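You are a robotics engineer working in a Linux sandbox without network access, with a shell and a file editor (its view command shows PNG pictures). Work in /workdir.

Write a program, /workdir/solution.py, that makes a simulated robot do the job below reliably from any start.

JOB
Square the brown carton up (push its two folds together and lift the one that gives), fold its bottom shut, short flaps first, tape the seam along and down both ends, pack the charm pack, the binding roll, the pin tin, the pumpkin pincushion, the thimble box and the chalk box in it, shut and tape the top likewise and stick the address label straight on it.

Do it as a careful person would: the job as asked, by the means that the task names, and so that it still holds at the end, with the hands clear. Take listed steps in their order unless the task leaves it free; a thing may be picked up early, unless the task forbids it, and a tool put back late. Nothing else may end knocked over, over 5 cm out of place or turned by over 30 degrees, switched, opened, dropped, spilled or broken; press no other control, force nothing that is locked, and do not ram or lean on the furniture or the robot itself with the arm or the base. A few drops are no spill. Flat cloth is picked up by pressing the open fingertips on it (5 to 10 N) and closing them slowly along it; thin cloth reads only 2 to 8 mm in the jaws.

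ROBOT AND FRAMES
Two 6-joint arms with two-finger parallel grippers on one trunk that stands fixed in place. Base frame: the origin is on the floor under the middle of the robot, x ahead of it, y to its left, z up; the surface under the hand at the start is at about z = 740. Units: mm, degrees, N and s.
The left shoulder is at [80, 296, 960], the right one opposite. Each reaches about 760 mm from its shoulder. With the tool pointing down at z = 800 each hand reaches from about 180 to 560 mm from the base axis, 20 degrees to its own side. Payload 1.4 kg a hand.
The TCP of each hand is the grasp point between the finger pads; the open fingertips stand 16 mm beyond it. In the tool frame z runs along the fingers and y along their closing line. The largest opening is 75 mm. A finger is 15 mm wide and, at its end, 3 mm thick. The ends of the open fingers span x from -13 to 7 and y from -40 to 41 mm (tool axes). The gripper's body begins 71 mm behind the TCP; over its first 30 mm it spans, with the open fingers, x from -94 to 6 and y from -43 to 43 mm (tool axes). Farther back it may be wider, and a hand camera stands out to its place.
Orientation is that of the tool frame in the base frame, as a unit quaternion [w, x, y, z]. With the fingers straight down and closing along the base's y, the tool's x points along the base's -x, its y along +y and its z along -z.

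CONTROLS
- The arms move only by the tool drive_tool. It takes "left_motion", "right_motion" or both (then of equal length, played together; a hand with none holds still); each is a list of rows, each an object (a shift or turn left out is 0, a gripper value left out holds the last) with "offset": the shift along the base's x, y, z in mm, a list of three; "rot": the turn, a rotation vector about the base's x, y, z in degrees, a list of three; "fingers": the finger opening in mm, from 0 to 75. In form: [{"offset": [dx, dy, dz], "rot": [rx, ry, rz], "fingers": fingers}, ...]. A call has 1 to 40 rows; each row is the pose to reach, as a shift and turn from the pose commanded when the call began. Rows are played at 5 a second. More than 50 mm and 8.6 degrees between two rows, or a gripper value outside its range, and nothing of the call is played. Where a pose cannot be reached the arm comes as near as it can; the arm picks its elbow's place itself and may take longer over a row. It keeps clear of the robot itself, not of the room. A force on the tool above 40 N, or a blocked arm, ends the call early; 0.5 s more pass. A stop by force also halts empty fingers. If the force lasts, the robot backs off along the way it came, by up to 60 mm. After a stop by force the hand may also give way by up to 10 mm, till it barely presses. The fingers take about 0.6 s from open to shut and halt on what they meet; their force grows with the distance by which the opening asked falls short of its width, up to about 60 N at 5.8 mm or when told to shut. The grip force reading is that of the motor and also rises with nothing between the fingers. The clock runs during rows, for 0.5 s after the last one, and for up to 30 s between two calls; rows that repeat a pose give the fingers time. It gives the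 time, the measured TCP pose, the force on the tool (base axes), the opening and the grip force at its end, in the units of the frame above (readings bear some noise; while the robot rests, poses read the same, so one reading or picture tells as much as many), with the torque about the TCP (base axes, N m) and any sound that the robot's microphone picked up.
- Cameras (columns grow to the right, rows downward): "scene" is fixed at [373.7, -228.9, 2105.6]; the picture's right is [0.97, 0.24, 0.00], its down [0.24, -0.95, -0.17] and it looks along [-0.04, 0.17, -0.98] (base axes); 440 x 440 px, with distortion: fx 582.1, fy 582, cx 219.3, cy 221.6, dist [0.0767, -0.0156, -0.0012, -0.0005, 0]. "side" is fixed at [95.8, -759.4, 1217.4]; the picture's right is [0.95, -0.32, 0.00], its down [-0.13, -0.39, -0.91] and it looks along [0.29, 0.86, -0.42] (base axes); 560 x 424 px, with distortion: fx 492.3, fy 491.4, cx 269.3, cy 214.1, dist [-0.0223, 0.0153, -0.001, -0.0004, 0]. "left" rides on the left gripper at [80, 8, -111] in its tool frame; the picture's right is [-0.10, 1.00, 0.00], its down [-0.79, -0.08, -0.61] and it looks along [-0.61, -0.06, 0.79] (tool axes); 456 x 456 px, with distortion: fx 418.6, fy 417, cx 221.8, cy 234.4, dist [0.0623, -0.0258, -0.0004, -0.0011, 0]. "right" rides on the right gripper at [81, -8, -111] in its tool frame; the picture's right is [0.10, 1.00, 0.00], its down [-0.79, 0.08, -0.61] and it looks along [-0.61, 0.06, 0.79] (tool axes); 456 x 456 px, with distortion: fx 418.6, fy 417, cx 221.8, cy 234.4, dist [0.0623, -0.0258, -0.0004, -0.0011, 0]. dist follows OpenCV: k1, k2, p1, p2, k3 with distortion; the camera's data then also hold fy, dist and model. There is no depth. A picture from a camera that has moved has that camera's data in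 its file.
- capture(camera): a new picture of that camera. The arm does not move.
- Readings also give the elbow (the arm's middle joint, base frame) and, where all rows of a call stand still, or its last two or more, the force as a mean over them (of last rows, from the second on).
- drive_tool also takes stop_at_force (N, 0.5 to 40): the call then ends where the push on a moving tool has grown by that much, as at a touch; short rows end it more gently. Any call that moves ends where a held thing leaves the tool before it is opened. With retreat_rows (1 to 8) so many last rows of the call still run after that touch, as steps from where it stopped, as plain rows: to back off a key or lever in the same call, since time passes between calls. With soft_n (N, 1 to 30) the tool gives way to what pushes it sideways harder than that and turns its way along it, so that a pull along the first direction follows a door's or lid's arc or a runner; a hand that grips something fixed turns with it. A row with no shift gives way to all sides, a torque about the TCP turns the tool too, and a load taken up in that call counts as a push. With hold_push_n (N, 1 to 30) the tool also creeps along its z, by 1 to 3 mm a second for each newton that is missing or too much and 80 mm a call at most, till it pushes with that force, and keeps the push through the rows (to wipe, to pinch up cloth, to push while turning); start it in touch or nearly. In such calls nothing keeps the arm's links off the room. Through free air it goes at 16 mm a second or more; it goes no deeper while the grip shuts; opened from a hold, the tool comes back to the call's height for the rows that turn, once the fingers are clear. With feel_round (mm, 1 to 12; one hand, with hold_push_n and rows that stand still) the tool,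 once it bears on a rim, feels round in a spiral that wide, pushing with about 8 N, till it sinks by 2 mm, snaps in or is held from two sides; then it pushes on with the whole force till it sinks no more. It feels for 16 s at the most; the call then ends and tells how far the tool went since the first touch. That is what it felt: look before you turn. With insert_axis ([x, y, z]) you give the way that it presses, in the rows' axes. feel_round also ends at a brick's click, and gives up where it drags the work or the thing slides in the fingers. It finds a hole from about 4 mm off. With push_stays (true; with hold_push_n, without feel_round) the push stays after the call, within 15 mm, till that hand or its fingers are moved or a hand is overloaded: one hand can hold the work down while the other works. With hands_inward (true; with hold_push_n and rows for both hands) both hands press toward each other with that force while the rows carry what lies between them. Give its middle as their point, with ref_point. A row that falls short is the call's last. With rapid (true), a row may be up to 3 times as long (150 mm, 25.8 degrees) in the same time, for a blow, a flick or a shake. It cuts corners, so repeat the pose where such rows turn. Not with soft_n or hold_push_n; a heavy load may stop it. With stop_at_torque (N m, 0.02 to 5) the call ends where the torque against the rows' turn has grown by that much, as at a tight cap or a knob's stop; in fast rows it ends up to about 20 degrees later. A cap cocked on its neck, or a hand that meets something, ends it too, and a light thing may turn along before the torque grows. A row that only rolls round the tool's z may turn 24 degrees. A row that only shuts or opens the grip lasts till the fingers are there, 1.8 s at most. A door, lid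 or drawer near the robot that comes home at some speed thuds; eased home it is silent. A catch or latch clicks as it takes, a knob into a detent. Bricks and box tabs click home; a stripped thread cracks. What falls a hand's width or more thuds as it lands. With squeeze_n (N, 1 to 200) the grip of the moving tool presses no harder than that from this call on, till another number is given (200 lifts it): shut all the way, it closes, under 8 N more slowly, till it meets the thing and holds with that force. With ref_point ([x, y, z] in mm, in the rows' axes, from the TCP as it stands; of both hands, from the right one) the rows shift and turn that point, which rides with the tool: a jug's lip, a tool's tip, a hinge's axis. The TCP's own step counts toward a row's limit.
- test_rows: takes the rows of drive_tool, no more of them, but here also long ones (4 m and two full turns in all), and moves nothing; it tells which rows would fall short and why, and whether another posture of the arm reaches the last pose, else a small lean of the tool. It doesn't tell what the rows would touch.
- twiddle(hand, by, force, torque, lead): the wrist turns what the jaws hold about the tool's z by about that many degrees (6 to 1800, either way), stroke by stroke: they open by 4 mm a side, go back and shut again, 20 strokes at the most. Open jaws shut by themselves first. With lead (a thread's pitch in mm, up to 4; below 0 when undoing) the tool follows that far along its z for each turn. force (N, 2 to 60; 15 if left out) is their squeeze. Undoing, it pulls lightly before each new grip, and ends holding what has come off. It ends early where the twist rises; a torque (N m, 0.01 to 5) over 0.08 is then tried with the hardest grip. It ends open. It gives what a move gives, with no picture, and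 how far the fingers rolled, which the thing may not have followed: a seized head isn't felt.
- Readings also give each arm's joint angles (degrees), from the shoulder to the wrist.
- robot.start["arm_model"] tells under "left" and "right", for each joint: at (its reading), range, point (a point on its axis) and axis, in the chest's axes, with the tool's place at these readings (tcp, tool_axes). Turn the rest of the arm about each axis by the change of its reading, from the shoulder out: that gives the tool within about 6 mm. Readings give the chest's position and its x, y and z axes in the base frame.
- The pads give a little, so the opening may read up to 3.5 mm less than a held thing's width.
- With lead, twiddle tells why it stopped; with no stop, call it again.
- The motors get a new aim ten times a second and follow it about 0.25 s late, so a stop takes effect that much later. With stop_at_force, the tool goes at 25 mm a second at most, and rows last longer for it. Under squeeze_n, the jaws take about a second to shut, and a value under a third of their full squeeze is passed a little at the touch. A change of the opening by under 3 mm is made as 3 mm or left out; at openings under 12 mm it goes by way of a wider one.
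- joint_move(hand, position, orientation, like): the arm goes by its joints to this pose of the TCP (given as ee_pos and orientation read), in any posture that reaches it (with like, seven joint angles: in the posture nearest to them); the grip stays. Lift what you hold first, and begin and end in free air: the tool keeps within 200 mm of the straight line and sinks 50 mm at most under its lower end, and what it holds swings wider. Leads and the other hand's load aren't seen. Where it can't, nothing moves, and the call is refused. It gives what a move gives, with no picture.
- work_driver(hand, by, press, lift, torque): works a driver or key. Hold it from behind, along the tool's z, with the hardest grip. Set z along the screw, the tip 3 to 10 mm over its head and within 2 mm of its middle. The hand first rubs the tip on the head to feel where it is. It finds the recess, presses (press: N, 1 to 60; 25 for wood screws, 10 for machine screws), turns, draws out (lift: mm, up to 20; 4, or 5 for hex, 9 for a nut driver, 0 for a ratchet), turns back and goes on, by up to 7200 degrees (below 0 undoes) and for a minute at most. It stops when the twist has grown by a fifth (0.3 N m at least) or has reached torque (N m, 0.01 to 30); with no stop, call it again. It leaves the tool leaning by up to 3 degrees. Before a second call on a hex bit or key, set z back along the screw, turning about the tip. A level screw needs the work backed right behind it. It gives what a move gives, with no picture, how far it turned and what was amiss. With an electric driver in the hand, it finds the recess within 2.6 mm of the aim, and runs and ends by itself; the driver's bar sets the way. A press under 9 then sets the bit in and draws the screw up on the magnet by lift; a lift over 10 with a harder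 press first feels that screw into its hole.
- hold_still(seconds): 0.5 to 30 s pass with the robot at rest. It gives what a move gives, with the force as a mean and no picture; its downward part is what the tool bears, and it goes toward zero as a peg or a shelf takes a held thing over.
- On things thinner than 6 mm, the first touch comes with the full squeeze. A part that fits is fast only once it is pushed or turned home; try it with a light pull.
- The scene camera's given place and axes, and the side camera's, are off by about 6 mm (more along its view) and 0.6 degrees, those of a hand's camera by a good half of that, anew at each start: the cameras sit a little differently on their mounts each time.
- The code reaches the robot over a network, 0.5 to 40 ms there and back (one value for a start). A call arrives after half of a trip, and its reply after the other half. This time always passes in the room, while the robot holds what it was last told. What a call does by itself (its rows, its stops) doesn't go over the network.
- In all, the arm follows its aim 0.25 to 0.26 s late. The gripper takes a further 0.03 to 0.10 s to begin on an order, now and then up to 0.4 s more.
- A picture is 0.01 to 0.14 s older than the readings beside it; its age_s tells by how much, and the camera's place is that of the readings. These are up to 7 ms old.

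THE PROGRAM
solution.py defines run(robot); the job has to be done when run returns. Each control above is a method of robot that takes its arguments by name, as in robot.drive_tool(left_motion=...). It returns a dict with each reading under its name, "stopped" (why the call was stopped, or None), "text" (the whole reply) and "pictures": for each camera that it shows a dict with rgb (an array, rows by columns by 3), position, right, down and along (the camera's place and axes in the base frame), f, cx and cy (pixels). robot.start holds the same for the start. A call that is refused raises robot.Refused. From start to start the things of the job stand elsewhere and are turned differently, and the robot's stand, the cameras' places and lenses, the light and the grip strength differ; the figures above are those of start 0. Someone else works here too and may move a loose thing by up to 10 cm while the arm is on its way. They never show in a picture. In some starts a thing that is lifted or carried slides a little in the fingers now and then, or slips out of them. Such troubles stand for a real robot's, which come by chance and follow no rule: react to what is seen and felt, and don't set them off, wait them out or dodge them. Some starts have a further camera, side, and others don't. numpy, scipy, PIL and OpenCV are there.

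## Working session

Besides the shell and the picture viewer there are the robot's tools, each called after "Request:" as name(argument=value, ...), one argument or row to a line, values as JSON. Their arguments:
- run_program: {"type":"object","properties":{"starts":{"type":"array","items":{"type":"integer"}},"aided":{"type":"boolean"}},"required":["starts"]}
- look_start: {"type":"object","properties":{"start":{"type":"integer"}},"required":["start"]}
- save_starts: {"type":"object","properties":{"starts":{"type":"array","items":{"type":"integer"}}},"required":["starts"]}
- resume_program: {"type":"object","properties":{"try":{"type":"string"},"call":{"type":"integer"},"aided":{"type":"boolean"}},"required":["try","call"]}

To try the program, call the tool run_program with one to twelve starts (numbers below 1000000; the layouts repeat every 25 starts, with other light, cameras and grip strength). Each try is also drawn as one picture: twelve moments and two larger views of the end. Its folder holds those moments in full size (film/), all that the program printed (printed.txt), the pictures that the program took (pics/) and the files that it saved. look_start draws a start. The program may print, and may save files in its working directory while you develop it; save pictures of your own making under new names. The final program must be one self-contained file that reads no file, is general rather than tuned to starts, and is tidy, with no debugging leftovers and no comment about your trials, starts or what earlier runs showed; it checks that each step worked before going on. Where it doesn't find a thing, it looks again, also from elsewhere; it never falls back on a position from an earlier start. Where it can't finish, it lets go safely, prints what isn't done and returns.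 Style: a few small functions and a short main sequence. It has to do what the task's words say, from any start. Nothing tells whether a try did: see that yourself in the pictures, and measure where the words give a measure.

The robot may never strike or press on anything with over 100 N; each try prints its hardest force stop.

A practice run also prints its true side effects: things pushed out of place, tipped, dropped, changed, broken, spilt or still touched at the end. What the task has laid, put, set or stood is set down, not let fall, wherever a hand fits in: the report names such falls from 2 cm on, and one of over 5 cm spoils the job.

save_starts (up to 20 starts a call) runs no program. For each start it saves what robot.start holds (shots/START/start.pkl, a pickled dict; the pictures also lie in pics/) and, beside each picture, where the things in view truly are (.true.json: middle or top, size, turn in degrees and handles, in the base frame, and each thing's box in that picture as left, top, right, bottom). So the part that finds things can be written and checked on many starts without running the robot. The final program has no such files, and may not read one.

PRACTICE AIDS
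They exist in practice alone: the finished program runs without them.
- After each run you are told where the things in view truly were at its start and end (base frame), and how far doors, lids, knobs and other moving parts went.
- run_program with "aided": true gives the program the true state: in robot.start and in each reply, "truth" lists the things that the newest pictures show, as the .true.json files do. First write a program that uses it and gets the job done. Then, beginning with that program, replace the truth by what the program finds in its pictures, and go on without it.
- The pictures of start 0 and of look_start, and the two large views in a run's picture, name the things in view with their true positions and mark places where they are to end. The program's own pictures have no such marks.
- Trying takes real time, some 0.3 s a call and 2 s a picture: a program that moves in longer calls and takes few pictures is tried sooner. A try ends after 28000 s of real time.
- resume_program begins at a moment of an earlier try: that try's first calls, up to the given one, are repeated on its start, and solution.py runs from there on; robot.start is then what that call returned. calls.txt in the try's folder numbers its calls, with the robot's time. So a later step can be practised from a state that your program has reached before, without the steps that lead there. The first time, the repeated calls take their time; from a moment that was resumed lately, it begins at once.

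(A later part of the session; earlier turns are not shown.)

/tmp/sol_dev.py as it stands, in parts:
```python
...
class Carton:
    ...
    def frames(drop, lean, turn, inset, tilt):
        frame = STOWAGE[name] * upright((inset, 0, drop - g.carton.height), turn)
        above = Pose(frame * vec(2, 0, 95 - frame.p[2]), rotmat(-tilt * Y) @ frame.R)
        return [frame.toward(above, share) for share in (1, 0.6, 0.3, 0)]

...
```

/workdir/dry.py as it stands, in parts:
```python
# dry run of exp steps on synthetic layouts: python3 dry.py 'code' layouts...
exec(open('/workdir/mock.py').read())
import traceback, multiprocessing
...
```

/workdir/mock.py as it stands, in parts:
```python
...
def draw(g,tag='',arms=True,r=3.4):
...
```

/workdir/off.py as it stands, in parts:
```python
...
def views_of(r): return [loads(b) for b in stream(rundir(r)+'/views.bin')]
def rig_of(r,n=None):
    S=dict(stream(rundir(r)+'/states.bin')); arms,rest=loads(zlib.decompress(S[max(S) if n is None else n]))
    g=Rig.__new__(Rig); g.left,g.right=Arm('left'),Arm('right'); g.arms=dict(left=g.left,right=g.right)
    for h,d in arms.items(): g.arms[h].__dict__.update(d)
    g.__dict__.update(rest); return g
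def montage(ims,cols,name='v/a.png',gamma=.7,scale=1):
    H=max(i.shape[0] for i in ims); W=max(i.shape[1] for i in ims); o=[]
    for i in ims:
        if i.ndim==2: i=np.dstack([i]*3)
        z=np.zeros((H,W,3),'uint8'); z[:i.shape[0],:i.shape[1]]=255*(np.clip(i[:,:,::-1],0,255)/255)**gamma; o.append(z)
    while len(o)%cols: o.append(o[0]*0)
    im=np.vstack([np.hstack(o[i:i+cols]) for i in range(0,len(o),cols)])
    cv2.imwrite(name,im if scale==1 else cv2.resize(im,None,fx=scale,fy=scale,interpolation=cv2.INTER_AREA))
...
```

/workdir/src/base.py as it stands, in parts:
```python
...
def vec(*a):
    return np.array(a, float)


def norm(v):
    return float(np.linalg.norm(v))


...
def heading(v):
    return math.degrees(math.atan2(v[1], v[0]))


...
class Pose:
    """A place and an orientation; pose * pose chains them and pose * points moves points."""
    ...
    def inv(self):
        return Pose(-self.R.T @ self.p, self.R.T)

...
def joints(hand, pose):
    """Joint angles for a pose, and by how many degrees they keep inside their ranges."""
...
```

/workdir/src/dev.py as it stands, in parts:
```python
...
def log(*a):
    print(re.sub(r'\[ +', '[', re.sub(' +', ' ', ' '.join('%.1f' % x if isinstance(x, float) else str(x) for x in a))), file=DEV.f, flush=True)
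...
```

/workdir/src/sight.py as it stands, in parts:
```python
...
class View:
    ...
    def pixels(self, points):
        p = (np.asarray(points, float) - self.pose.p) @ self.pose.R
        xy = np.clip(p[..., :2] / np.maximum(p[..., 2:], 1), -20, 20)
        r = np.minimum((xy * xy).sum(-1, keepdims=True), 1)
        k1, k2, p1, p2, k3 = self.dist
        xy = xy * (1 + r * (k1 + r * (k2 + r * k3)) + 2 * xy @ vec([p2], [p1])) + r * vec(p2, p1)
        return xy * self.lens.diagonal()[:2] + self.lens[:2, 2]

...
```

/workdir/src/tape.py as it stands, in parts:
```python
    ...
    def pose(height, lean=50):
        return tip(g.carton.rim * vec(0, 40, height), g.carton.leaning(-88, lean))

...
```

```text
truly, at the start (base frame, mm): brown carton middle [498.0, -199.0, 742.0], turned -112.0 degrees; charm pack middle [481.0, -40.0, 752.0], turned -3.0 degrees; brown carton inside top [457.0, -182.0, 813.0], turned -112.0 degrees; binding roll middle [403.0, 49.0, 759.0], turned 14.0 degrees; pin tin middle [510.0, 64.0, 750.0], turned 35.0 degrees; pumpkin pincushion middle [529.0, 160.0, 756.0], turned -86.0 degrees; thimble box middle [636.0, -56.0, 756.0], turned -116.0 degrees; chalk box middle [632.0, 58.0, 750.0], turned -110.0 degrees; address label middle [722.0, 67.0, 815.0], turned -95.0 degrees; brown carton back bottom flap middle [366.0, -296.0, 751.0], turned to 0.0 degrees (shut 90.0, open 0.0); brown carton front bottom flap middle [418.0, -166.0, 742.0], turned to 0.0 degrees (shut 90.0, open 0.0); brown carton left bottom flap middle [433.0, -140.0, 748.0], turned to 0.0 degrees (shut 90.0, open 0.0); brown carton right bottom flap middle [358.0, -326.0, 744.0], turned to -0.0 degrees (shut 90.0, open 0.0); brown carton back wall middle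 [446.0, -328.0, 751.0], turned to 178.0 degrees (shut 90.0, open 0.0); brown carton left wall middle [510.0, -171.0, 748.0], turned to 2.0 degrees (shut 90.0, open 0.0); brown carton right wall middle [435.0, -357.0, 744.0], turned to 2.0 degrees (shut 90.0, open 0.0)
truly, at the end (base frame, mm): 
truly, parts that move: brown carton back bottom flap turns from 90 (shut) to 0 (open) degrees: 0 at the start, -0.9 to 90.3 on the way, 90.3 at the end; brown carton front bottom flap turns from 90 (shut) to 0 (open) degrees: 0 at the start, -1.5 to 90.4 on the way, 90.2 at the end; brown carton left bottom flap turns from 90 (shut) to 0 (open) degrees: 0 at the start, -0.2 to 132.7 on the way, 89.9 at the end; brown carton right bottom flap turns from 90 (shut) to 0 (open) degrees: -0 at the start, -0 to 134.9 on the way, 90 at the end; brown carton back wall turns from 90 (shut) to 0 (open) degrees: 178 at the start, 45 to 178 on the way, 90.2 at the end; brown carton left wall turns from 90 (shut) to 0 (open) degrees: 2 at the start, 2 to 103.8 on the way, 89.8 at the end; brown carton right wall turns from 90 (shut) to 0 (open) degrees: 2 at the start, 2 to 135 on the way, 89.8 at the end; brown carton right top flap turns from 90 (shut) to 0 (open) degrees: -0 at the start, -0 to -0 on the way, 0 at the end
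Trouble: an arm was stopped
Trouble: the charm pack is not to be seen
Trouble: the charm pack is not to be seen
Not done: pack the charm pack; pack the binding roll; pack the pin tin; pack the pumpkin pincushion; pack the thimble box; pack the chalk box; fold the top shut; tape the top; stick the label on

start 203: the program ran to its end; ended at 1949 s after 915 calls; force stops 0; side effects: none; picture: runs/105_start203/film.png
truly, at the start (base frame, mm): brown carton middle [498.0, -175.0, 742.0], turned -90.0 degrees; charm pack middle [384.0, 23.0, 752.0], turned -13.0 degrees; brown carton inside top [453.0, -175.0, 813.0], turned -90.0 degrees; binding roll middle [478.0, 148.0, 759.0], turned -145.0 degrees; pin tin middle [574.0, -16.0, 750.0], turned -160.0 degrees; pumpkin pincushion middle [458.0, -25.0, 756.0], turned -83.0 degrees; thimble box middle [363.0, 166.0, 756.0], turned 77.0 degrees; chalk box middle [592.0, 70.0, 750.0], turned 57.0 degrees; address label middle [681.0, 55.0, 815.0], turned -90.0 degrees; brown carton left bottom flap middle [416.0, -145.0, 748.0], turned to 0.0 degrees (shut 90.0, open 0.0); brown carton front bottom flap middle [412.0, -175.0, 742.0], turned to 0.0 degrees (shut 90.0, open 0.0); brown carton back bottom flap middle [412.0, -315.0, 751.0], turned to 0.0 degrees (shut 90.0, open 0.0); brown carton left wall middle [498.0, -145.0, 748.0], turned to 2.0 degrees (shut 90.0, open 0.0); brown carton right bottom flap middle [415.0, -345.0, 744.0], turned to -0.0 degrees (shut 90.0, open 0.0); brown carton back wall middle [498.0, -315.0, 751.0], turned to 178.0 degrees (shut 90.0, open 0.0); brown carton right wall middle [498.0, -345.0, 744.0], turned to 2.0 degrees (shut 90.0, open 0.0)
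truly, at the end (base frame, mm): brown carton middle [499.0, -139.0, 792.0], turned -51.0 degrees; address label middle [387.0, -176.0, 845.0], turned -142.0 degrees; brown carton back wall middle [387.0, -229.0, 792.0], turned to 90.2 degrees (shut 90.0, open 0.0); brown carton back top flap middle [415.0, -207.0, 843.0], turned to 90.2 degrees (shut 90.0, open 0.0); brown carton right top flap middle [485.0, -236.0, 839.0], turned to 89.9 degrees (shut 90.0, open 0.0); red tape gun middle [537.0, -517.0, 769.0], turned 13.0 degrees; brown carton right wall middle [507.0, -263.0, 792.0], turned to 89.8 degrees (shut 90.0, open 0.0); brown carton back bottom flap middle [415.0, -207.0, 742.0], turned to 90.0 degrees (shut 90.0, open 0.0); brown carton left top flap middle [401.0, -133.0, 839.0], turned to 89.9 degrees (shut 90.0, open 0.0); swift arm middle [518.0, -693.0, 748.0], turned 0.0 degrees; brown carton front top flap middle [471.0, -161.0, 843.0], turned to 90.2 degrees (shut 90.0, open 0.0); brown carton left wall middle [379.0, -105.0, 792.0], turned to 89.8 degrees (shut 90.0, open 0.0)
truly, parts that move: brown carton left bottom flap turns from 90 (shut) to 0 (open) degrees: 0 at the start, -0.3 to 126.8 on the way, 89.9 at the end; brown carton front bottom flap turns from 90 (shut) to 0 (open) degrees: 0 at the start, -0.8 to 90.4 on the way, 90 at the end; brown carton back bottom flap turns from 90 (shut) to 0 (open) degrees: 0 at the start, -1.2 to 90.3 on the way, 90 at the end; brown carton left wall turns from 90 (shut) to 0 (open) degrees: 2 at the start, 2 to 105.9 on the way, 89.8 at the end; brown carton right bottom flap turns from 90 (shut) to 0 (open) degrees: -0 at the start, -0 to 134.6 on the way, 89.7 at the end; brown carton back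 wall turns from 90 (shut) to 0 (open) degrees: 178 at the start, 45 to 178 on the way, 90.2 at the end; brown carton right wall turns from 90 (shut) to 0 (open) degrees: 2 at the start, 2 to 135 on the way, 89.8 at the end; brown carton left top flap turns from 90 (shut) to 0 (open) degrees: 0 at the start, -0.8 to 125 on the way, 89.9 at the end
The job is done.

start 204: the program ran to its end; ended at 1318 s after 663 calls; force stops 0; side effects: none; picture: runs/105_start204/film.png
truly, at the start (base frame, mm): brown carton middle [398.0, -125.0, 742.0], turned -90.0 degrees; charm pack middle [352.0, 219.0, 752.0], turned -179.0 degrees; brown carton inside top [353.0, -125.0, 813.0], turned -90.0 degrees; binding roll middle [249.0, 203.0, 759.0], turned 144.0 degrees; pin tin middle [254.0, 98.0, 750.0], turned 20.0 degrees; pumpkin pincushion middle [513.0, 156.0, 756.0], turned -88.0 degrees; thimble box middle [449.0, 29.0, 756.0], turned -137.0 degrees; chalk box middle [591.0, -58.0, 750.0], turned 12.0 degrees; address label middle [581.0, 105.0, 815.0], turned -90.0 degrees; brown carton back bottom flap middle [312.0, -265.0, 751.0], turned to 0.0 degrees (shut 90.0, open 0.0); brown carton back wall middle [398.0, -265.0, 751.0], turned to 178.0 degrees (shut 90.0, open 0.0); brown carton front bottom flap middle [312.0, -125.0, 742.0], turned to 0.0 degrees (shut 90.0, open 0.0); brown carton left bottom flap middle [316.0, -95.0, 748.0], turned to 0.0 degrees (shut 90.0, open 0.0); brown carton left wall middle [398.0, -95.0, 748.0], turned to 2.0 degrees (shut 90.0, open 0.0); brown carton right bottom flap middle [316.0, -295.0, 744.0], turned to -0.0 degrees (shut 90.0, open 0.0); brown carton right wall middle [398.0, -295.0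, 744.0], turned to 2.0 degrees (shut 90.0, open 0.0)
truly, at the end (base frame, mm): brown carton middle [492.0, -149.0, 792.0], turned -56.0 degrees; charm pack middle [352.0, 219.0, 752.0], turned -178.0 degrees; brown carton inside top [432.0, -189.0, 748.0], turned -56.0 degrees; binding roll middle [249.0, 203.0, 759.0], turned 144.0 degrees; pin tin middle [254.0, 98.0, 750.0], turned 20.0 degrees; pumpkin pincushion middle [513.0, 156.0, 756.0], turned -88.0 degrees; thimble box middle [435.0, 191.0, 756.0], turned -149.0 degrees; chalk box middle [375.0, 178.0, 767.0], turned 92.0 degrees; address label middle [581.0, 105.0, 815.0], turned -90.0 degrees; brown carton back top flap middle [373.0, -229.0, 879.0], turned to 1.2 degrees (shut 90.0, open 0.0); red tape gun middle [431.0, -462.0, 769.0], turned 9.0 degrees; brown carton back wall middle [372.0, -230.0, 792.0], turned to 90.1 degrees (shut 90.0, open 0.0); brown carton right top flap middle [489.0, -274.0, 875.0], turned to 0.0 degrees (shut 90.0, open 0.0); swift arm middle [418.0, -643.0, 748.0], turned 0.0 degrees; brown carton right wall middle [489.0, -274.0, 792.0], turned to 89.9 degrees (shut 90.0, open 0.0); swift arm middle [418.0, -705.0, 748.0], turned 0.0 degrees
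truly, parts that move: brown carton back bottom flap turns from 90 (shut) to 0 (open) degrees: 0 at the start, -4 to 90.3 on the way, 90.3 at the end; brown carton back wall turns from 90 (shut) to 0 (open) degrees: 178 at the start, 45 to 178 on the way, 90.1 at the end; brown carton front bottom flap turns from 90 (shut) to 0 (open) degrees: 0 at the start, -0.9 to 90.4 on the way, 90.2 at the end; brown carton left bottom flap turns from 90 (shut) to 0 (open) degrees: 0 at the start, -0.5 to 132.6 on the way, 89.9 at the end; brown carton left wall turns from 90 (shut) to 0 (open) degrees: 2 at the start, 2 to 135 on the way, 89.9 at the end; brown carton right bottom flap turns from 90 (shut) to 0 (open) degrees: -0 at the start, -0 to 134.5 on the way, 89.9 at the end; brown carton right wall turns from 90 (shut) to 0 (open) degrees: 2 at the start, 2 to 135 on the way, 89.9 at the end; brown carton left top flap turns from 90 (shut) to 0 (open) degrees: 0 at the start, 0 to 0.1 on the way, 0.1 at the end
Trouble: an arm was stopped
Trouble: an arm was stopped
Trouble: the charm pack is not to be seen
Trouble: the charm pack is not to be seen
Trouble: the charm pack is not to be seen
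Not done: pack the charm pack; pack the binding roll; pack the pin tin; pack the pumpkin pincushion; pack the thimble box; pack the chalk box; fold the top shut; tape the top; stick the label on

start 205: the program ran to its end; ended at 1955 s after 946 calls; force stops 0; side effects: none; picture: runs/105_start205/film.png
truly, at the start (base frame, mm): brown carton middle [379.0, -240.0, 742.0], turned -77.0 degrees; charm pack middle [324.0, -37.0, 752.0], turned -86.0 degrees; brown carton inside top [335.0, -250.0, 813.0], turned -77.0 degrees; binding roll middle [285.0, 65.0, 759.0], turned -121.0 degrees; pin tin middle [513.0, 6.0, 750.0], turned -171.0 degrees; pumpkin pincushion middle [375.0, 96.0, 756.0], turned 55.0 degrees; thimble box middle [551.0, -145.0, 756.0], turned 68.0 degrees; chalk box middle [418.0, 3.0, 750.0], turned 126.0 degrees; address label middle [631.0, 7.0, 815.0], turned -78.0 degrees; brown carton left bottom flap middle [291.0, -229.0, 748.0], turned to 0.0 degrees (shut 90.0, open 0.0); brown carton front bottom flap middle [294.0, -259.0, 742.0], turned to 0.0 degrees (shut 90.0, open 0.0); brown carton left wall middle [372.0, -210.0, 748.0], turned to 2.0 degrees (shut 90.0, open 0.0); brown carton back bottom flap middle [326.0, -396.0, 751.0], turned to 0.0 degrees (shut 90.0, open 0.0); brown carton back wall middle [410.0, -376.0, 751.0], turned to 178.0 degrees (shut 90.0, open 0.0); brown carton left top flap middle [452.0, -192.0, 748.0], turned to 0.0 degrees (shut 90.0, open 0.0); brown carton right bottom flap middle [337.0, -424.0, 744.0], turned to -0.0 degrees (shut 90.0, open 0.0)
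truly, at the end (base frame, mm): brown carton middle [505.0, -140.0, 792.0], turned -51.0 degrees; address label middle [400.0, -180.0, 845.0], turned -143.0 degrees; red tape gun middle [413.0, -572.0, 769.0], turned 5.0 degrees; brown carton back wall middle [394.0, -230.0, 792.0], turned to 90.1 degrees (shut 90.0, open 0.0); brown carton back top flap middle [421.0, -208.0, 843.0], turned to 90.3 degrees (shut 90.0, open 0.0); brown carton right top flap middle [491.0, -236.0, 839.0], turned to 89.9 degrees (shut 90.0, open 0.0); swift arm middle [418.0, -743.0, 748.0], turned 0.0 degrees; brown carton right wall middle [513.0, -264.0, 792.0], turned to 89.9 degrees (shut 90.0, open 0.0); brown carton left top flap middle [408.0, -133.0, 839.0], turned to 89.9 degrees (shut 90.0, open 0.0); brown carton front top flap middle [478.0, -162.0, 843.0], turned to 90.2 degrees (shut 90.0, open 0.0); swift arm middle [418.0, -805.0, 748.0], turned 0.0 degrees; brown carton left wall middle [385.0, -106.0, 792.0], turned to 89.9 degrees (shut 90.0, open 0.0)
truly, parts that move: brown carton left bottom flap turns from 90 (shut) to 0 (open) degrees: 0 at the start, -0.2 to 131.8 on the way, 89.8 at the end; brown carton front bottom flap turns from 90 (shut) to 0 (open) degrees: 0 at the start, -1.5 to 90.4 on the way, 90 at the end; brown carton left wall turns from 90 (shut) to 0 (open) degrees: 2 at the start, 2 to 102.4 on the way, 89.9 at the end; brown carton back bottom flap turns from 90 (shut) to 0 (open) degrees: 0 at the start, -0.6 to 90.3 on the way, 90 at the end; brown carton back wall turns from 90 (shut) to 0 (open) degrees: 178 at the start, 45 to 178 on the way, 90.1 at the end; brown carton left top flap turns from 90 (shut) to 0 (open) degrees: 0 at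 the start, -0.9 to 126.2 on the way, 89.9 at the end; brown carton right bottom flap turns from 90 (shut) to 0 (open) degrees: -0 at the start, -0 to 131.7 on the way, 89.7 at the end; brown carton right wall turns from 90 (shut) to 0 (open) degrees: 2 at the start, 2 to 135 on the way, 89.9 at the end
The job is done.

start 207: the program ran to its end; ended at 2027 s after 968 calls; force stops 0; side effects: none; picture: runs/105_start207/film.png
truly, at the start (base frame, mm): brown carton middle [327.0, -8.0, 742.0], turned -81.0 degrees; charm pack middle [208.0, 138.0, 752.0], turned 78.0 degrees; brown carton inside top [283.0, -15.0, 813.0], turned -81.0 degrees; binding roll middle [206.0, 237.0, 759.0], turned -145.0 degrees; pin tin middle [335.0, 238.0, 750.0], turned -161.0 degrees; pumpkin pincushion middle [417.0, 162.0, 756.0], turned 161.0 degrees; thimble box middle [280.0, 159.0, 756.0], turned 103.0 degrees; chalk box middle [426.0, 305.0, 750.0], turned -17.0 degrees; address label middle [564.0, 233.0, 815.0], turned -117.0 degrees; brown carton left bottom flap middle [240.0, 9.0, 748.0], turned to 0.0 degrees (shut 90.0, open 0.0); brown carton front bottom flap middle [241.0, -22.0, 742.0], turned to 0.0 degrees (shut 90.0, open 0.0); brown carton left wall middle [322.0, 22.0, 748.0], turned to 2.0 degrees (shut 90.0, open 0.0); brown carton back bottom flap middle [264.0, -160.0, 751.0], turned to 0.0 degrees (shut 90.0, open 0.0); brown carton back wall middle [349.0, -146.0, 751.0], turned to 178.0 degrees (shut 90.0, open 0.0); brown carton left top flap middle [403.0, 35.0, 748.0], turned to 0.0 degrees (shut 90.0, open 0.0); brown carton front top flap middle [412.0, 6.0, 742.0], turned to 0.0 degrees (shut 90.0, open 0.0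)
truly, at the end (base frame, mm): brown carton middle [492.0, -156.0, 792.0], turned -51.0 degrees; address label middle [385.0, -195.0, 845.0], turned -140.0 degrees; swift arm middle [368.0, -543.0, 748.0], turned 0.0 degrees; red tape gun middle [355.0, -382.0, 769.0], turned 15.0 degrees; swift arm middle [368.0, -605.0, 748.0], turned 0.0 degrees; upper swift foot middle [368.0, -670.0, 750.0], turned 0.0 degrees; brown carton back wall middle [380.0, -247.0, 792.0], turned to 90.6 degrees (shut 90.0, open 0.0); brown carton back top flap middle [408.0, -225.0, 843.0], turned to 90.3 degrees (shut 90.0, open 0.0); brown carton right top flap middle [477.0, -253.0, 839.0], turned to 89.9 degrees (shut 90.0, open 0.0); brown carton right wall middle [500.0, -281.0, 792.0], turned to 89.4 degrees (shut 90.0, open 0.0); brown carton back bottom flap middle [408.0, -224.0, 742.0], turned to 90.0 degrees (shut 90.0, open 0.0); brown carton left top flap middle [395.0, -150.0, 839.0], turned to 89.9 degrees (shut 90.0, open 0.0); brown carton front top flap middle [464.0, -178.0, 843.0], turned to 90.2 degrees (shut 90.0, open 0.0); brown carton left wall middle [373.0, -122.0, 792.0], turned to 89.4 degrees (shut 90.0, open 0.0)
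truly, parts that move: brown carton left bottom flap turns from 90 (shut) to 0 (open) degrees: 0 at the start, -0.6 to 135.8 on the way, 89.8 at the end; brown carton front bottom flap turns from 90 (shut) to 0 (open) degrees: 0 at the start, -1.5 to 90.4 on the way, 90 at the end; brown carton left wall turns from 90 (shut) to 0 (open) degrees: 2 at the start, 2 to 102.1 on the way, 89.4 at the end; brown carton back bottom flap turns from 90 (shut) to 0 (open) degrees: 0 at the start, -5 to 90.3 on the way, 90 at the end; brown carton back wall turns from 90 (shut) to 0 (open) degrees: 178 at the start, 45 to 178 on the way, 90.6 at the end; brown carton left top flap turns from 90 (shut) to 0 (open) degrees: 0 at the start, -0.2 to 122.9 on the way, 89.9 at the end; brown carton front top flap turns from 90 (shut) to 0 (open) degrees: 0 at the start, -0.8 to 90.3 on the way, 90.2 at the end; brown carton right bottom flap turns from 90 (shut) to 0 (open) degrees: -0 at the start, -0 to 138.6 on the way, 89.7 at the end
The job is done.

start 222: the program ran to its end; ended at 1996 s after 917 calls; force stops 0; side effects: none; picture: runs/105_start222/film.png
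truly, at the start (base frame, mm): brown carton middle [488.0, -194.0, 742.0], turned -89.0 degrees; charm pack middle [462.0, 22.0, 752.0], turned 50.0 degrees; brown carton inside top [444.0, -195.0, 813.0], turned -89.0 degrees; binding roll middle [443.0, 138.0, 759.0], turned -135.0 degrees; pin tin middle [714.0, 164.0, 750.0], turned -120.0 degrees; pumpkin pincushion middle [543.0, 193.0, 756.0], turned 29.0 degrees; thimble box middle [670.0, -79.0, 756.0], turned 127.0 degrees; chalk box middle [591.0, 14.0, 750.0], turned 86.0 degrees; address label middle [655.0, 51.0, 815.0], turned -91.0 degrees; brown carton left bottom flap middle [405.0, -165.0, 748.0], turned to 0.0 degrees (shut 90.0, open 0.0); brown carton front bottom flap middle [402.0, -196.0, 742.0], turned to 0.0 degrees (shut 90.0, open 0.0); brown carton left wall middle [487.0, -164.0, 748.0], turned to 2.0 degrees (shut 90.0, open 0.0); brown carton back bottom flap middle [405.0, -335.0, 751.0], turned to 0.0 degrees (shut 90.0, open 0.0); brown carton right bottom flap middle [409.0, -365.0, 744.0], turned to -0.0 degrees (shut 90.0, open 0.0); brown carton back wall middle [491.0, -334.0, 751.0], turned to 178.0 degrees (shut 90.0, open 0.0); brown carton left top flap middle [570.0, -162.0, 748.0], turned to 0.0 degrees (shut 90.0, open 0.0)
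truly, at the end (base frame, mm): brown carton middle [506.0, -147.0, 792.0], turned -61.0 degrees; address label middle [391.0, -164.0, 845.0], turned -152.0 degrees; brown carton back wall middle [380.0, -217.0, 792.0], turned to 90.2 degrees (shut 90.0, open 0.0); brown carton back top flap middle [411.0, -200.0, 843.0], turned to 90.3 degrees (shut 90.0, open 0.0); brown carton right top flap middle [475.0, -240.0, 839.0], turned to 89.9 degrees (shut 90.0, open 0.0); brown carton right wall middle [492.0, -271.0, 792.0], turned to 89.8 degrees (shut 90.0, open 0.0); brown carton back bottom flap middle [411.0, -200.0, 742.0], turned to 90.0 degrees (shut 90.0, open 0.0); brown carton front top flap middle [475.0, -164.0, 843.0], turned to 90.2 degrees (shut 90.0, open 0.0); brown carton left top flap middle [411.0, -124.0, 839.0], turned to 89.9 degrees (shut 90.0, open 0.0); red tape gun middle [572.0, -565.0, 769.0], turned 6.0 degrees
truly, parts that move: brown carton left bottom flap turns from 90 (shut) to 0 (open) degrees: 0 at the start, -0.3 to 123.4 on the way, 89.7 at the end; brown carton front bottom flap turns from 90 (shut) to 0 (open) degrees: 0 at the start, -2 to 90.4 on the way, 90 at the end; brown carton left wall turns from 90 (shut) to 0 (open) degrees: 2 at the start, 2 to 104.8 on the way, 89.8 at the end; brown carton back bottom flap turns from 90 (shut) to 0 (open) degrees: 0 at the start, -1.4 to 90.3 on the way, 90 at the end; brown carton right bottom flap turns from 90 (shut) to 0 (open) degrees: -0 at the start, -0 to 132.7 on the way, 89.7 at the end; brown carton back wall turns from 90 (shut) to 0 (open) degrees: 178 at the start, 45 to 178 on the way, 90.2 at the end; brown carton left top flap turns from 90 (shut) to 0 (open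) degrees: 0 at the start, -0.9 to 124.4 on the way, 89.9 at the end; brown carton right wall turns from 90 (shut) to 0 (open) degrees: 2 at the start, 2 to 135 on the way, 89.8 at the end
The job is done.
```

```bash
cd /workdir; ./sm
```

```text
== 105_start189/ 00:00 953 1945.2 s The job is done.
  166 turn_gun  #176: an arm was stopped
  593 pack chalk #604: an arm was stopped
== 105_start195/ 00:00 612 1243.2 s Not done: pack the pin tin; pack the pum
  465 pack pin #477: an arm was stopped
  491 pack pin #491: the pin tin is not to be seen
  539 pack pin #539: the pin tin is not to be seen
== 105_start196/ 00:00 928 1921.6 s The job is done.
== 105_start197/ 00:00 934 2009.3 s The job is done.
== 105_start200/ 00:00 927 1986.1 s The job is done.
== 105_start201/ 00:00 945 1992.5 s Not done: fold the top shut; tape the to
  283 tape  #347: an arm was stopped
  368 tape  #427: an arm was stopped
  843 fold_short_flap 3 #874: the short flap does not stay folded
  886 fold_short_flap 3 #886: the flap is not in the fingers
  903 fold_short_flap 3 #903: the flap is not in the fingers
== 105_start202/ 00:00 652 1345.0 s Not done: pack the charm pack; pack the 
  495 pack charm #521: an arm was stopped
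  535 pack charm #535: the charm pack is not to be seen
  581 pack charm #581: the charm pack is not to be seen
== 105_start203/ 00:00 915 1948.8 s The job is done.
== 105_start204/ 00:00 663 1317.7 s Not done: pack the charm pack; pack the 
  72 open_flat  #125: an arm was stopped
  195 stand_up  #201: an arm was stopped
  450 pack charm #450: the charm pack is not to be seen
  510 pack charm #510: the charm pack is not to be seen
  574 pack charm #574: the charm pack is not to be seen
== 105_start205/ 00:00 946 1954.5 s The job is done.
== 105_start207/ 00:00 968 2026.9 s The job is done.
== 105_start222/ 00:00 917 1996.4 s The job is done.
```

```bash
cd /workdir; f(){ echo "== $1"; sed -n "/$2/,\$p" runs/105_start$1/log.txt | sed 's/\. / /g; s/\.\]/]/g' | cut -c1-190 | head -$3; }; f 195 'STEP 465' 22; f 202 'STEP 495' 24; f 204 'STEP 72' 26; f 204 'STEP 195' 5;  f 204 'STEP 450' 8; f 201 'STEP 843' 14; f 201 'taped' 5
```

```text
== 195
STEP 465 pack pin tin
stow pin t 0 0 0 3 0 6.6
shift pin t l [316 -12] 12.0
pin tin [451.4 105.8 0 ] 0.54 0.41
shift pin t l [316 -12] 12.0
#474 took pin tin carton[505 -157 792] y-58 t90
 #477 drive_tool stopped in row 6 (left hand): the held thing left the tool; the commanded pose is now the measured one ['stopped in row 6 (left hand): the held thing left the tool; the comm
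TROUBLE an arm was stopped 
#491 track [433 -194 793] yaw 32 err [-10.7 1.3 1 ] 0.4 skew 0 flaps [0 0 0 0] ['0.49'] 
STEP 491 pack pin tin
stow pin t 0 0 0 3 0 6.6
pin tin [667.3 244.3 0 ] -0.01 0.01
pin tin [687.3 247.4 0 ] 0.00 0.01
pin tin [327.4 -49.1 0 ] 0.35 0.12
pin tin [328.8 -45.7 0 ] 0.36 0.10
pin tin [328.8 -45.7 0 ] 0.37 0.10
TROUBLE the pin tin is not to be seen 
#539 track [433 -195 793] yaw 32 err [-10.6 0.9 1 ] 0.3 skew 0 flaps [0 0 0 0] ['0.49'] 
STEP 539 pack pin tin
stow pin t 0 0 0 3 0 6.6
pin tin [654.1 244.3 0 ] -0.01 0.02
pin tin [687.2 246.4 0 ] -0.00 0.01
== 202
STEP 495 pack charm pack
stow charm 18 0 0 -2 0 0.8
shift charm l [340 -36] 12.0
charm pack [387.7 124.5 -0.3] 0.66 0.67
shift charm l [340 -36] 12.0
#504 took charm pack LB=89
charm pack [339.5 -31.4 31.8] 0.60 0.33
#519 took charm pack 
 #521 drive_tool stopped in row 8 (right hand): the held thing left the tool; the commanded pose is now the measured one ['stopped in row 8 (right hand): the held thing left the tool; the co
TROUBLE an arm was stopped 
#535 track [437 -197 793] yaw 35 err skew -0 flaps [0 0 0 0] ['0.57'] 
STEP 535 pack charm pack
stow charm 18 0 0 -2 0 0.8
charm pack [100.1 -900.1 -0.1] -1.00 0.00
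charm pack [100.1 -900.1 -0.1] -1.00 0.00
charm pack [100.1 -900.1 -0.1] -1.00 0.00
charm pack [100.1 -900.1 -0.1] -1.00 0.00
charm pack [100.1 -900.1 -0.1] -1.00 0.00
TROUBLE the charm pack is not to be seen 
#581 track [437 -197 793] yaw 35 err skew 0 flaps [0 0 0 0] ['0.57'] 
STEP 581 pack charm pack
stow charm 18 0 0 -2 0 0.8
charm pack [100.1 -900.1 -0.1] -1.00 0.00
charm pack [100.1 -900.1 -0.1] -1.00 0.00
== 204
STEP 72 open_flat
carton [397 -202.5 0 ] 0.84 0.62
squaring [0 0] 0.0 -30 10.4
shift thimb l [436 180] 12.0
thimble box [449.4 20.2 43 ] 0.64 0.83
shift thimb l [436 180] 12.0
#89 took thimble box carton[398 -125 742] y-90 t0 BW=178 LW=2 RW=2
thimble box [529.2 15.7 39.5] 0.69 0.65
shift thimb r [436 180] 10.0
thimble box [529.6 17.5 39.5] 0.65 0.65
shift thimb r [436 180] 10.0
#106 took thimble box 
shift chalk r [364 156] 10.2
chalk box [591.2 -66.7 10.5] 0.70 0.70
shift chalk r [364 156] 10.2
#120 took chalk box 
 #125 drive_tool None ["right hand out of reach, approached as far as the arm can: row 1 (row 1: the arm can't take that pose from this posture; short by 0.0 mm and 4.0 degrees)"]
TROUBLE an arm was stopped 
STEP 131 open_flat
carton [397.1 -202.3 -0.1] 0.83 0.60
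squaring [0 0] 0.0 -30 11.4
still [1 -3 0.2] 0.74
#150 fold 0 -6 
#151 fold 0 -3 
#152 fold 12 -6 
#153 fold 45 -9 
== 204
STEP 195 stand_up
stand r 40 0 -1 15.0
#199 gripped carton[463 -98 807] y-84 t34 BB=-4 BW=90 LW=89 RW=89
 #201 drive_tool None ["right hand out of reach, approached as far as the arm can: row 1 (row 1: the arm can't take that pose from this posture; short by 0.0 mm and 3.0 degrees)"]
TROUBLE an arm was stopped 
== 204
STEP 450 pack charm pack
stow charm 18 0 0 -2 0 0.8
shift charm l [292 12] 12.0
charm pack [354.9 193.7 8.5] 0.52 0.28
shift charm l [292 12] 12.0
charm pack [378.1 169.9 15.8] 0.24 0.24
shift charm l [292 12] 12.0
charm pack [364.2 190.3 40.9] 0.14 0.05
== 201
STEP 843 fold_short_flap 3
#850 bent carton[505 -138 792] y-56 t90 RT=52
#853 opened carton[504 -136 792] y-57 t90 RT=56
#855 crease 85 6 
#856 crease 100 6 
#857 crease 112 6 
#864 crease 125 14 carton[503 -135 792] y-57 t90 LT=75 RT=123
#874 track [436 -180 793] yaw 31 err [-6.7 -5.8 1 ] -2.3 skew 4 flaps [0 72 0 20] ['0.41', '0.41'] LT=73 RT=74
TROUBLE the short flap does not stay folded 
#886 track [437 -180 793] yaw 31 err [-6.4 -5.2 1 ] -1.9 skew 2 flaps [0 72 0 20] ['0.46'] 
STEP 886 fold_short_flap 3
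TROUBLE the flap is not in the fingers 
#903 track [436 -179 793] yaw 31 err [-6.7 -5 1 ] -1.9 skew 2 flaps [0 72 0 20] ['0.46'] 
STEP 903 fold_short_flap 3
== 201
#513 taped [True, True, True, True] carton[397 -210 861] y-54 t90
#530 track [448 -167 861] yaw 33 err [-3.9 -6.3 0 ] -2.7 skew 1 flaps [90 90 90 90] ['0.48', '0.41'] carton[395 -202 861] y-54 t90
STEP 530 lay_down
flank 7.0 [2 0 -10] 7.0
flank 9.1 [-0 6 8] 9.1
```

```bash
cd /workdir; cat > /tmp/e2.py <<'E'
exec(open('/workdir/mock.py').read())
o=[]
for r,lo,hi,c in (('105_195',477,540,(329,-45,765)),('105_202',521,580,(440,-190,790)),('105_204',450,510,(365,195,760))):
    V=[v for v in views_of(r) if lo<v.n<hi and (np.abs(v.pixels(vec(*c))-228)<190).all()]
    V=[v for v in V if v.name=='scene'][:1]+sorted([v for v in V if v.name!='scene'],key=lambda v:norm(v.pose.p-c))[:3]
    for v in V:
        d=norm(v.pose.p-c); h=int((130 if '202' in r else 80)*v.lens[0,0]/d); x,y=v.pixels(vec(*c)).astype(int); p=np.pad(v.rgb,((200,200),(200,200),(0,0)))
        a=cv2.resize(p[200+y-h:200+y+h,200+x-h:200+x+h],(280,280),interpolation=cv2.INTER_CUBIC); cv2.putText(a,'%s %s %d'%(r[4:],v.name,v.n),(2,12),0,.45,(255,255,0)); o.append(a)
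    while len(o)%4: o.append(o[0]*0)
montage(o,4)
E
python3 /tmp/e2.py
```

```text
(no output)
```

View /workdir/v/a.png

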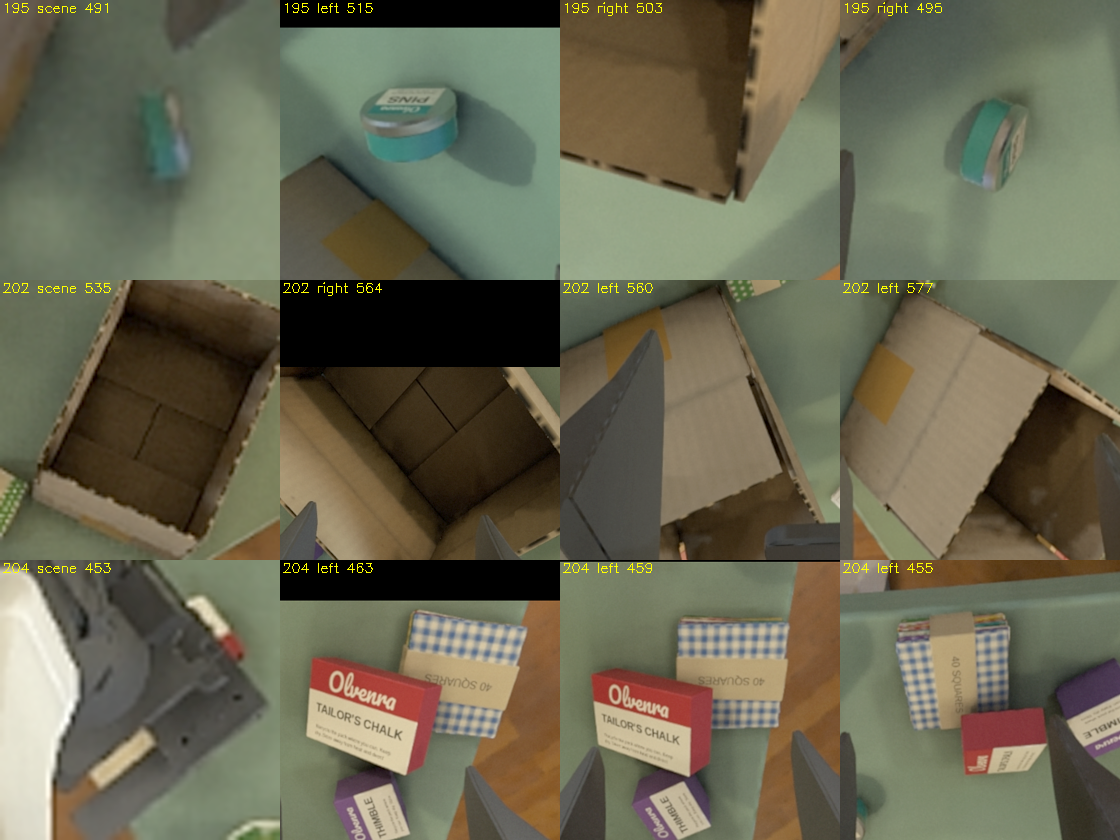

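```bash
cd /workdir; cat > /tmp/e5.py <<'E'
exec(open('/workdir/mock.py').read())
tot=0
for d in sorted(glob.glob('runs/09[89]_*')+glob.glob('runs/10[345]_*')):
    L=open(d+'/log.txt').read().split('\n'); C={int(l.split()[0]):float(l.split()[1]) for l in open(d+'/calls.txt') if l.split() and l.split()[0].isdigit()}
    picks=[(int(l.split()[0][1:]),l.split()[2]) for l in L if re.match(r'#\d+ took',l)]; tot+=len(picks)
    for l in L:
        if 'held thing left' in l:
            n=int(l.split()[0][1:]); h=re.search(r'\((left|right) hand',l)[1]; g=rig_of(d,n); a=g.arms[h]; p=[x for x in picks if x[0]<n][-1]
            name,gr=a.carried if a.carried else (p[1]+'?',Pose(8*-Z)); f=a.pose*gr.inv()
            print(d[5:].replace('start',''),name[:6],h[0],'pick',picks.index(p),'calls',n-p[0],'dt %.1f'%(C[n]-C[p[0]]),'z %.0f'%(f.p[2]-740),'tilt %.0f'%np.degrees(np.arccos(f.R[2,2])),'w %.0f'%a.width)
print(tot); 
E
python3 /tmp/e5.py; sed -n '119,132p' runs/105_start204/calls.txt | cut -c1-150; ./st 105_204 196 203 2>&1 | tail -8; grep -h "can't take that pose" runs/{098,099,103,104,105}_*/log.txt | cut -c1-200
```

```text
098_149 pumpki r pick 8 calls 2 dt 5.6 z 262 tilt 31 w 20
098_159 bindin r pick 5 calls 2 dt 5.5 z 217 tilt 28 w 20
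098_163 charm? l pick 3 calls 1 dt 3.0 z 90 tilt 160 w 25
099_170 charm? l pick 2 calls 1 dt 2.8 z 95 tilt 180 w 32
099_175 pin? l pick 6 calls 1 dt 2.8 z 90 tilt 170 w 31
099_176 pin? r pick 8 calls 1 dt 2.4 z 89 tilt 180 w 39
099_176 chalk? l pick 14 calls 1 dt 3.5 z 88 tilt 150 w 12
099_176 gun? r pick 18 calls 1 dt 2.1 z 105 tilt 157 w 0
099_178 pin ti l pick 7 calls 3 dt 7.3 z 14 tilt 1 w 18
103_168 gun? r pick 2 calls 1 dt 1.9 z 106 tilt 165 w 0
103_181 charm? r pick 3 calls 1 dt 2.2 z 82 tilt 170 w 36
103_181 chalk  r pick 15 calls 2 dt 5.0 z 178 tilt 22 w 12
103_185 gun r pick 3 calls 24 dt 35.3 z 155 tilt 18 w 0
103_188 gun? r pick 2 calls 1 dt 2.3 z 99 tilt 166 w 0
103_188 chalk? r pick 15 calls 1 dt 3.4 z 89 tilt 180 w 13
103_190 chalk  r pick 13 calls 8 dt 22.8 z 219 tilt 6 w 22
103_190 gun r pick 15 calls 23 dt 32.3 z 115 tilt 21 w 0
104_189 pin? r pick 3 calls 1 dt 2.3 z 82 tilt 150 w 32
104_190 chalk? r pick 1 calls 1 dt 3.5 z 86 tilt 160 w 20
104_190 gun r pick 3 calls 63 dt 130.8 z 91 tilt 4 w 0
104_194 chalk? l pick 14 calls 1 dt 3.3 z 88 tilt 180 w 17
104_195 charm? l pick 2 calls 1 dt 2.9 z 96 tilt 170 w 32
104_198 bindin l pick 5 calls 1 dt 2.6 z 108 tilt 170 w 35
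105_189 gun? r pick 1 calls 1 dt 1.7 z 91 tilt 177 w 0
105_189 chalk? l pick 11 calls 1 dt 2.0 z 89 tilt 170 w 32
105_195 pin ti l pick 6 calls 3 dt 6.1 z 32 tilt 3 w 30
105_202 charm  r pick 5 calls 2 dt 5.0 z 226 tilt 29 w 33
916
119 242.1 s drive_tool
120 245.6 s drive_tool
121 247.8 s drive_tool
122 250.9 s drive_tool
123 253.3 s drive_tool
124 254.4 s drive_tool
125 255.9 s drive_tool
126 257.0 s drive_tool
127 258.2 s drive_tool
128 259.5 s drive_tool
129 261.6 s drive_tool
130 267.2 s drive_tool
131 268.0 s joint_move
132 273.0 s drive_tool
196 [80 0 84] e[1 0 0] P[0 0 0] F[0 2 0] w49
197 [175 -1 -99] e[0 -1 3] P[0 0 0] F[-1 -1 3] w49
198 [176 1 -101] e[1 1 0] P[0 0 0] F[0 0 0] w2
199 [57 62 78] e[0 1 1] P[0 0 0] F[0 0 0] w2
200 [9 1 88] e[10 1 10] P[0 0 0] F[1 0 3] w2
201 [198 676 61] e[0 -1 -1] P[0 0 0] F[-1 0 1] w75 | [10 2 90] e[0 0 0] P[0 0 0] F[0 0 0] w34
202 [198 676 61] e[0 0 0] P[0 0 0] F[0 -1 -1] w75 | [11 2 86] e[0 1 -3] P[0 0 0] F[-2 1 -1] w34
203 [198 676 61] e[0 0 0] P[0 0 0] F[0 0 1] w75 | [11 2 87] e[0 1 -3] P[0 0 0] F[0 1 0] w34
 #178 drive_tool None ["right hand out of reach, approached as far as the arm can: row 1 (row 1: the arm can't take that pose from this posture; short by 0.0 mm and 3.0 degrees)"]
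 #183 drive_tool None ["right hand out of reach, approached as far as the arm can: row 1 (row 1: the arm can't take that pose from this posture; short by 0.0 mm and 3.0 degrees)"]
 #125 drive_tool None ["right hand out of reach, approached as far as the arm can: row 1 (row 1: the arm can't take that pose from this posture; short by 0.0 mm and 4.0 degrees)"]
 #201 drive_tool None ["right hand out of reach, approached as far as the arm can: row 1 (row 1: the arm can't take that pose from this posture; short by 0.0 mm and 3.0 degrees)"]
```

```bash
cd /workdir; grep -l "can't take that pose" runs/{098,099,103,104,105}_*/log.txt; cat > /tmp/e5.py <<'E'
exec(open('/workdir/mock.py').read())
for r,ns in (('105_204',[119,120,121,122,123,124,125,126,127,128,129,130,131]),('105_204',range(198,203))):
    for n in ns:
        g=rig_of(r,n); a=g.right; q=joints('right',a.aim)[0]
        print(n,q,'read-aim',a.motors-q,'w %.0f'%a.width,np.round(a.pose.p),a.carried and a.carried[0][:3])
E
python3 /tmp/e5.py | sed 's/  */ /g'; ls runs/105_start204/ | head; grep -n "^#17[0-9]\|^#18[0-9]\| #1[78][0-9]\|STEP 1[6-9]" $(grep -l "can't take that pose" runs/{098,099,103,104}_*/log.txt | head -1) | cut -c1-140
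```

```text
runs/098_start154/log.txt
runs/099_start179/log.txt
runs/105_start204/log.txt
119 [26.7 61.6 62.5 24.4 98.6 13.5] read-aim [ 0.2 -0.1 -0.2 0.3 -0. 0. ] w 64 [583. -67. 766.] None
120 [26.7 61.6 62.5 24.4 98.6 13.5] read-aim [ 0.2 0. 0.3 -0.4 0.1 0.1] w 42 [582. -68. 764.] None
121 [27.5 49.6 68.4 30.2 99. 14.3] read-aim [-0.3 0.9 -0.3 0.3 -0.2 -0.2] w 42 [560. -75. 830.] cha
122 [ 53.1 47.1 72.4 33.1 72.9 -33.6] read-aim [-0. 0.3 0.3 0. 0.6 0.6] w 42 [365. 122. 832.] cha
123 [ 54.8 58. 68.7 25.3 73.6 -32. ] read-aim [-0.2 -1.9 -1.3 0. -0.1 0.2] w 42 [375. 160. 793.] None
124 [ 54.8 58.1 68.8 25.5 73.7 -32. ] read-aim [-0.2 -2.1 -0.2 -1.5 -0.1 0.2] w 42 [374. 160. 789.] None
125 [ 54.8 58.1 68.8 25.5 73.7 -32. ] read-aim [-0.2 -2.1 -0.5 -1.3 0. 0.3] w 64 [375. 160. 790.] None
126 [ 54.6 55.9 68.3 24.2 73.7 -31.7] read-aim [-0. -2.4 6.9 -7.9 0. 0.1] w 64 [373. 158. 786.] None
127 [ 54.6 55.9 68.3 24.2 73.7 -31.7] read-aim [-0. -2.5 7. -8. -0. 0. ] w 64 [373. 158. 785.] None
128 [ 54.6 55.9 68.3 24.2 73.7 -31.7] read-aim [-0. -2.5 7.1 -8. -0. 0. ] w 75 [373. 158. 786.] None
129 [ 53. 45.1 69.8 33.9 72.9 -33.1] read-aim [ 0.2 -2.7 7.2 -8.1 0.2 0.4] w 75 [371. 135. 861.] None
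130 [-43.6 1.6 100.7 75.9 90.7 -14.2] read-aim [ 1.5 -3.1 2.9 -3.4 1.2 0.1] w 75 [ 232. -479. 989.] None
131 [-43.6 1.6 100.7 75.9 90.7 -14.2] read-aim [ 0.3 -0.1 0.2 -0.2 0.3 0.1] w 75 [ 230. -480. 990.] None
198 [ 43.2 4.1 114.2 15.5 117.6 -65.2] read-aim [ 0.1 -0.2 0.1 -0.2 0.1 0.3] w 3 [ 444. -110. 1001.] None
199 [ 43.2 4.1 114.2 15.5 117.6 -65.2] read-aim [ 0.1 -0.2 0.1 -0.2 0.1 0.3] w 3 [ 444. -110. 1001.] None
200 [ 22.2 7.2 93.8 59.3 86.9 -101.8] read-aim [ 0.3 -0.7 -0.4 -2.1 -0.4 0.6] w 3 [ 446. -189. 1015.] None
201 [ 22.2 7.2 93.8 59.3 86.9 -101.8] read-aim [ 0.3 -0.7 -0.7 -2. -0.5 0.8] w 35 [ 447. -188. 1016.] None
202 [ 22.5 6.5 93.1 57.2 86.4 -101. ] read-aim [-0. -2.5 4.5 -4.9 -0.2 0. ] w 35 [ 446. -188. 1013.] None
calls.txt
film
film.png
log.txt
pics
printed.txt
solution.py
states.bin
views.bin
53:STEP 172 stand_up
55:#176 gripped carton[468 -100 805] y-85 t34 BB=-4 BW=90 LW=90 RW=90
56: #178 drive_tool None ["right hand out of reach, approached as far as the arm can: row 1 (row 1: the arm can't take that pose from this p
59:STEP 192 stand_up
60:STEP 192 fold_short_flap 1
```

```bash
cd /workdir; grep "^charm\|^thimb" runs/105_start204/log.txt | head -4; cat > /tmp/e5.py <<'E'
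exec(open('/workdir/mock.py').read())
g=rig_of('105_204',122); print({k[:5]:np.round(f.p[:2]) for k,f in g.frames.items() if f})
a=draw(g,'204',r=1.6,arms=False)[150:450,40:340]; g2=rig_of('105_204',123); print(heading(g2.frames['chalk box'].R[:,0]),g2.frames['chalk box'].p)
V=[v for v in views_of('105_204') if v.name=='scene' and 100<v.n<200]
montage([a]+[cv2.resize(v.rgb[int(p[1])-70:int(p[1])+70,max(0,int(p[0])-70):int(p[0])+70],None,fx=2.14,fy=2.14) for v in V[:4] for p in [v.pixels(vec(380,170,760))]],5)
E
python3 /tmp/e5.py
```

```text
thimble box [448.3 19.4 133.4] 0.73 0.73
charm pack [351.7 209.3 3.2] 0.55 0.43
thimble box [447.9 19.5 43. ] 0.72 0.72
charm pack [350.7 209.6 1.8] 0.78 0.52
{'carto': array([ 397., -203.]), 'gun': array([ 432., -472.]), 'label': array([580.,  96.]), 'pumpk': array([512., 147.]), 'chalk': array([591., -67.]), 'thimb': array([436., 180.]), 'bindi': array([247., 192.]), 'charm': array([351., 210.]), 'pin t': array([253.,  87.])}
10.520415218609797 [591.2 -66.7 740. ]
```

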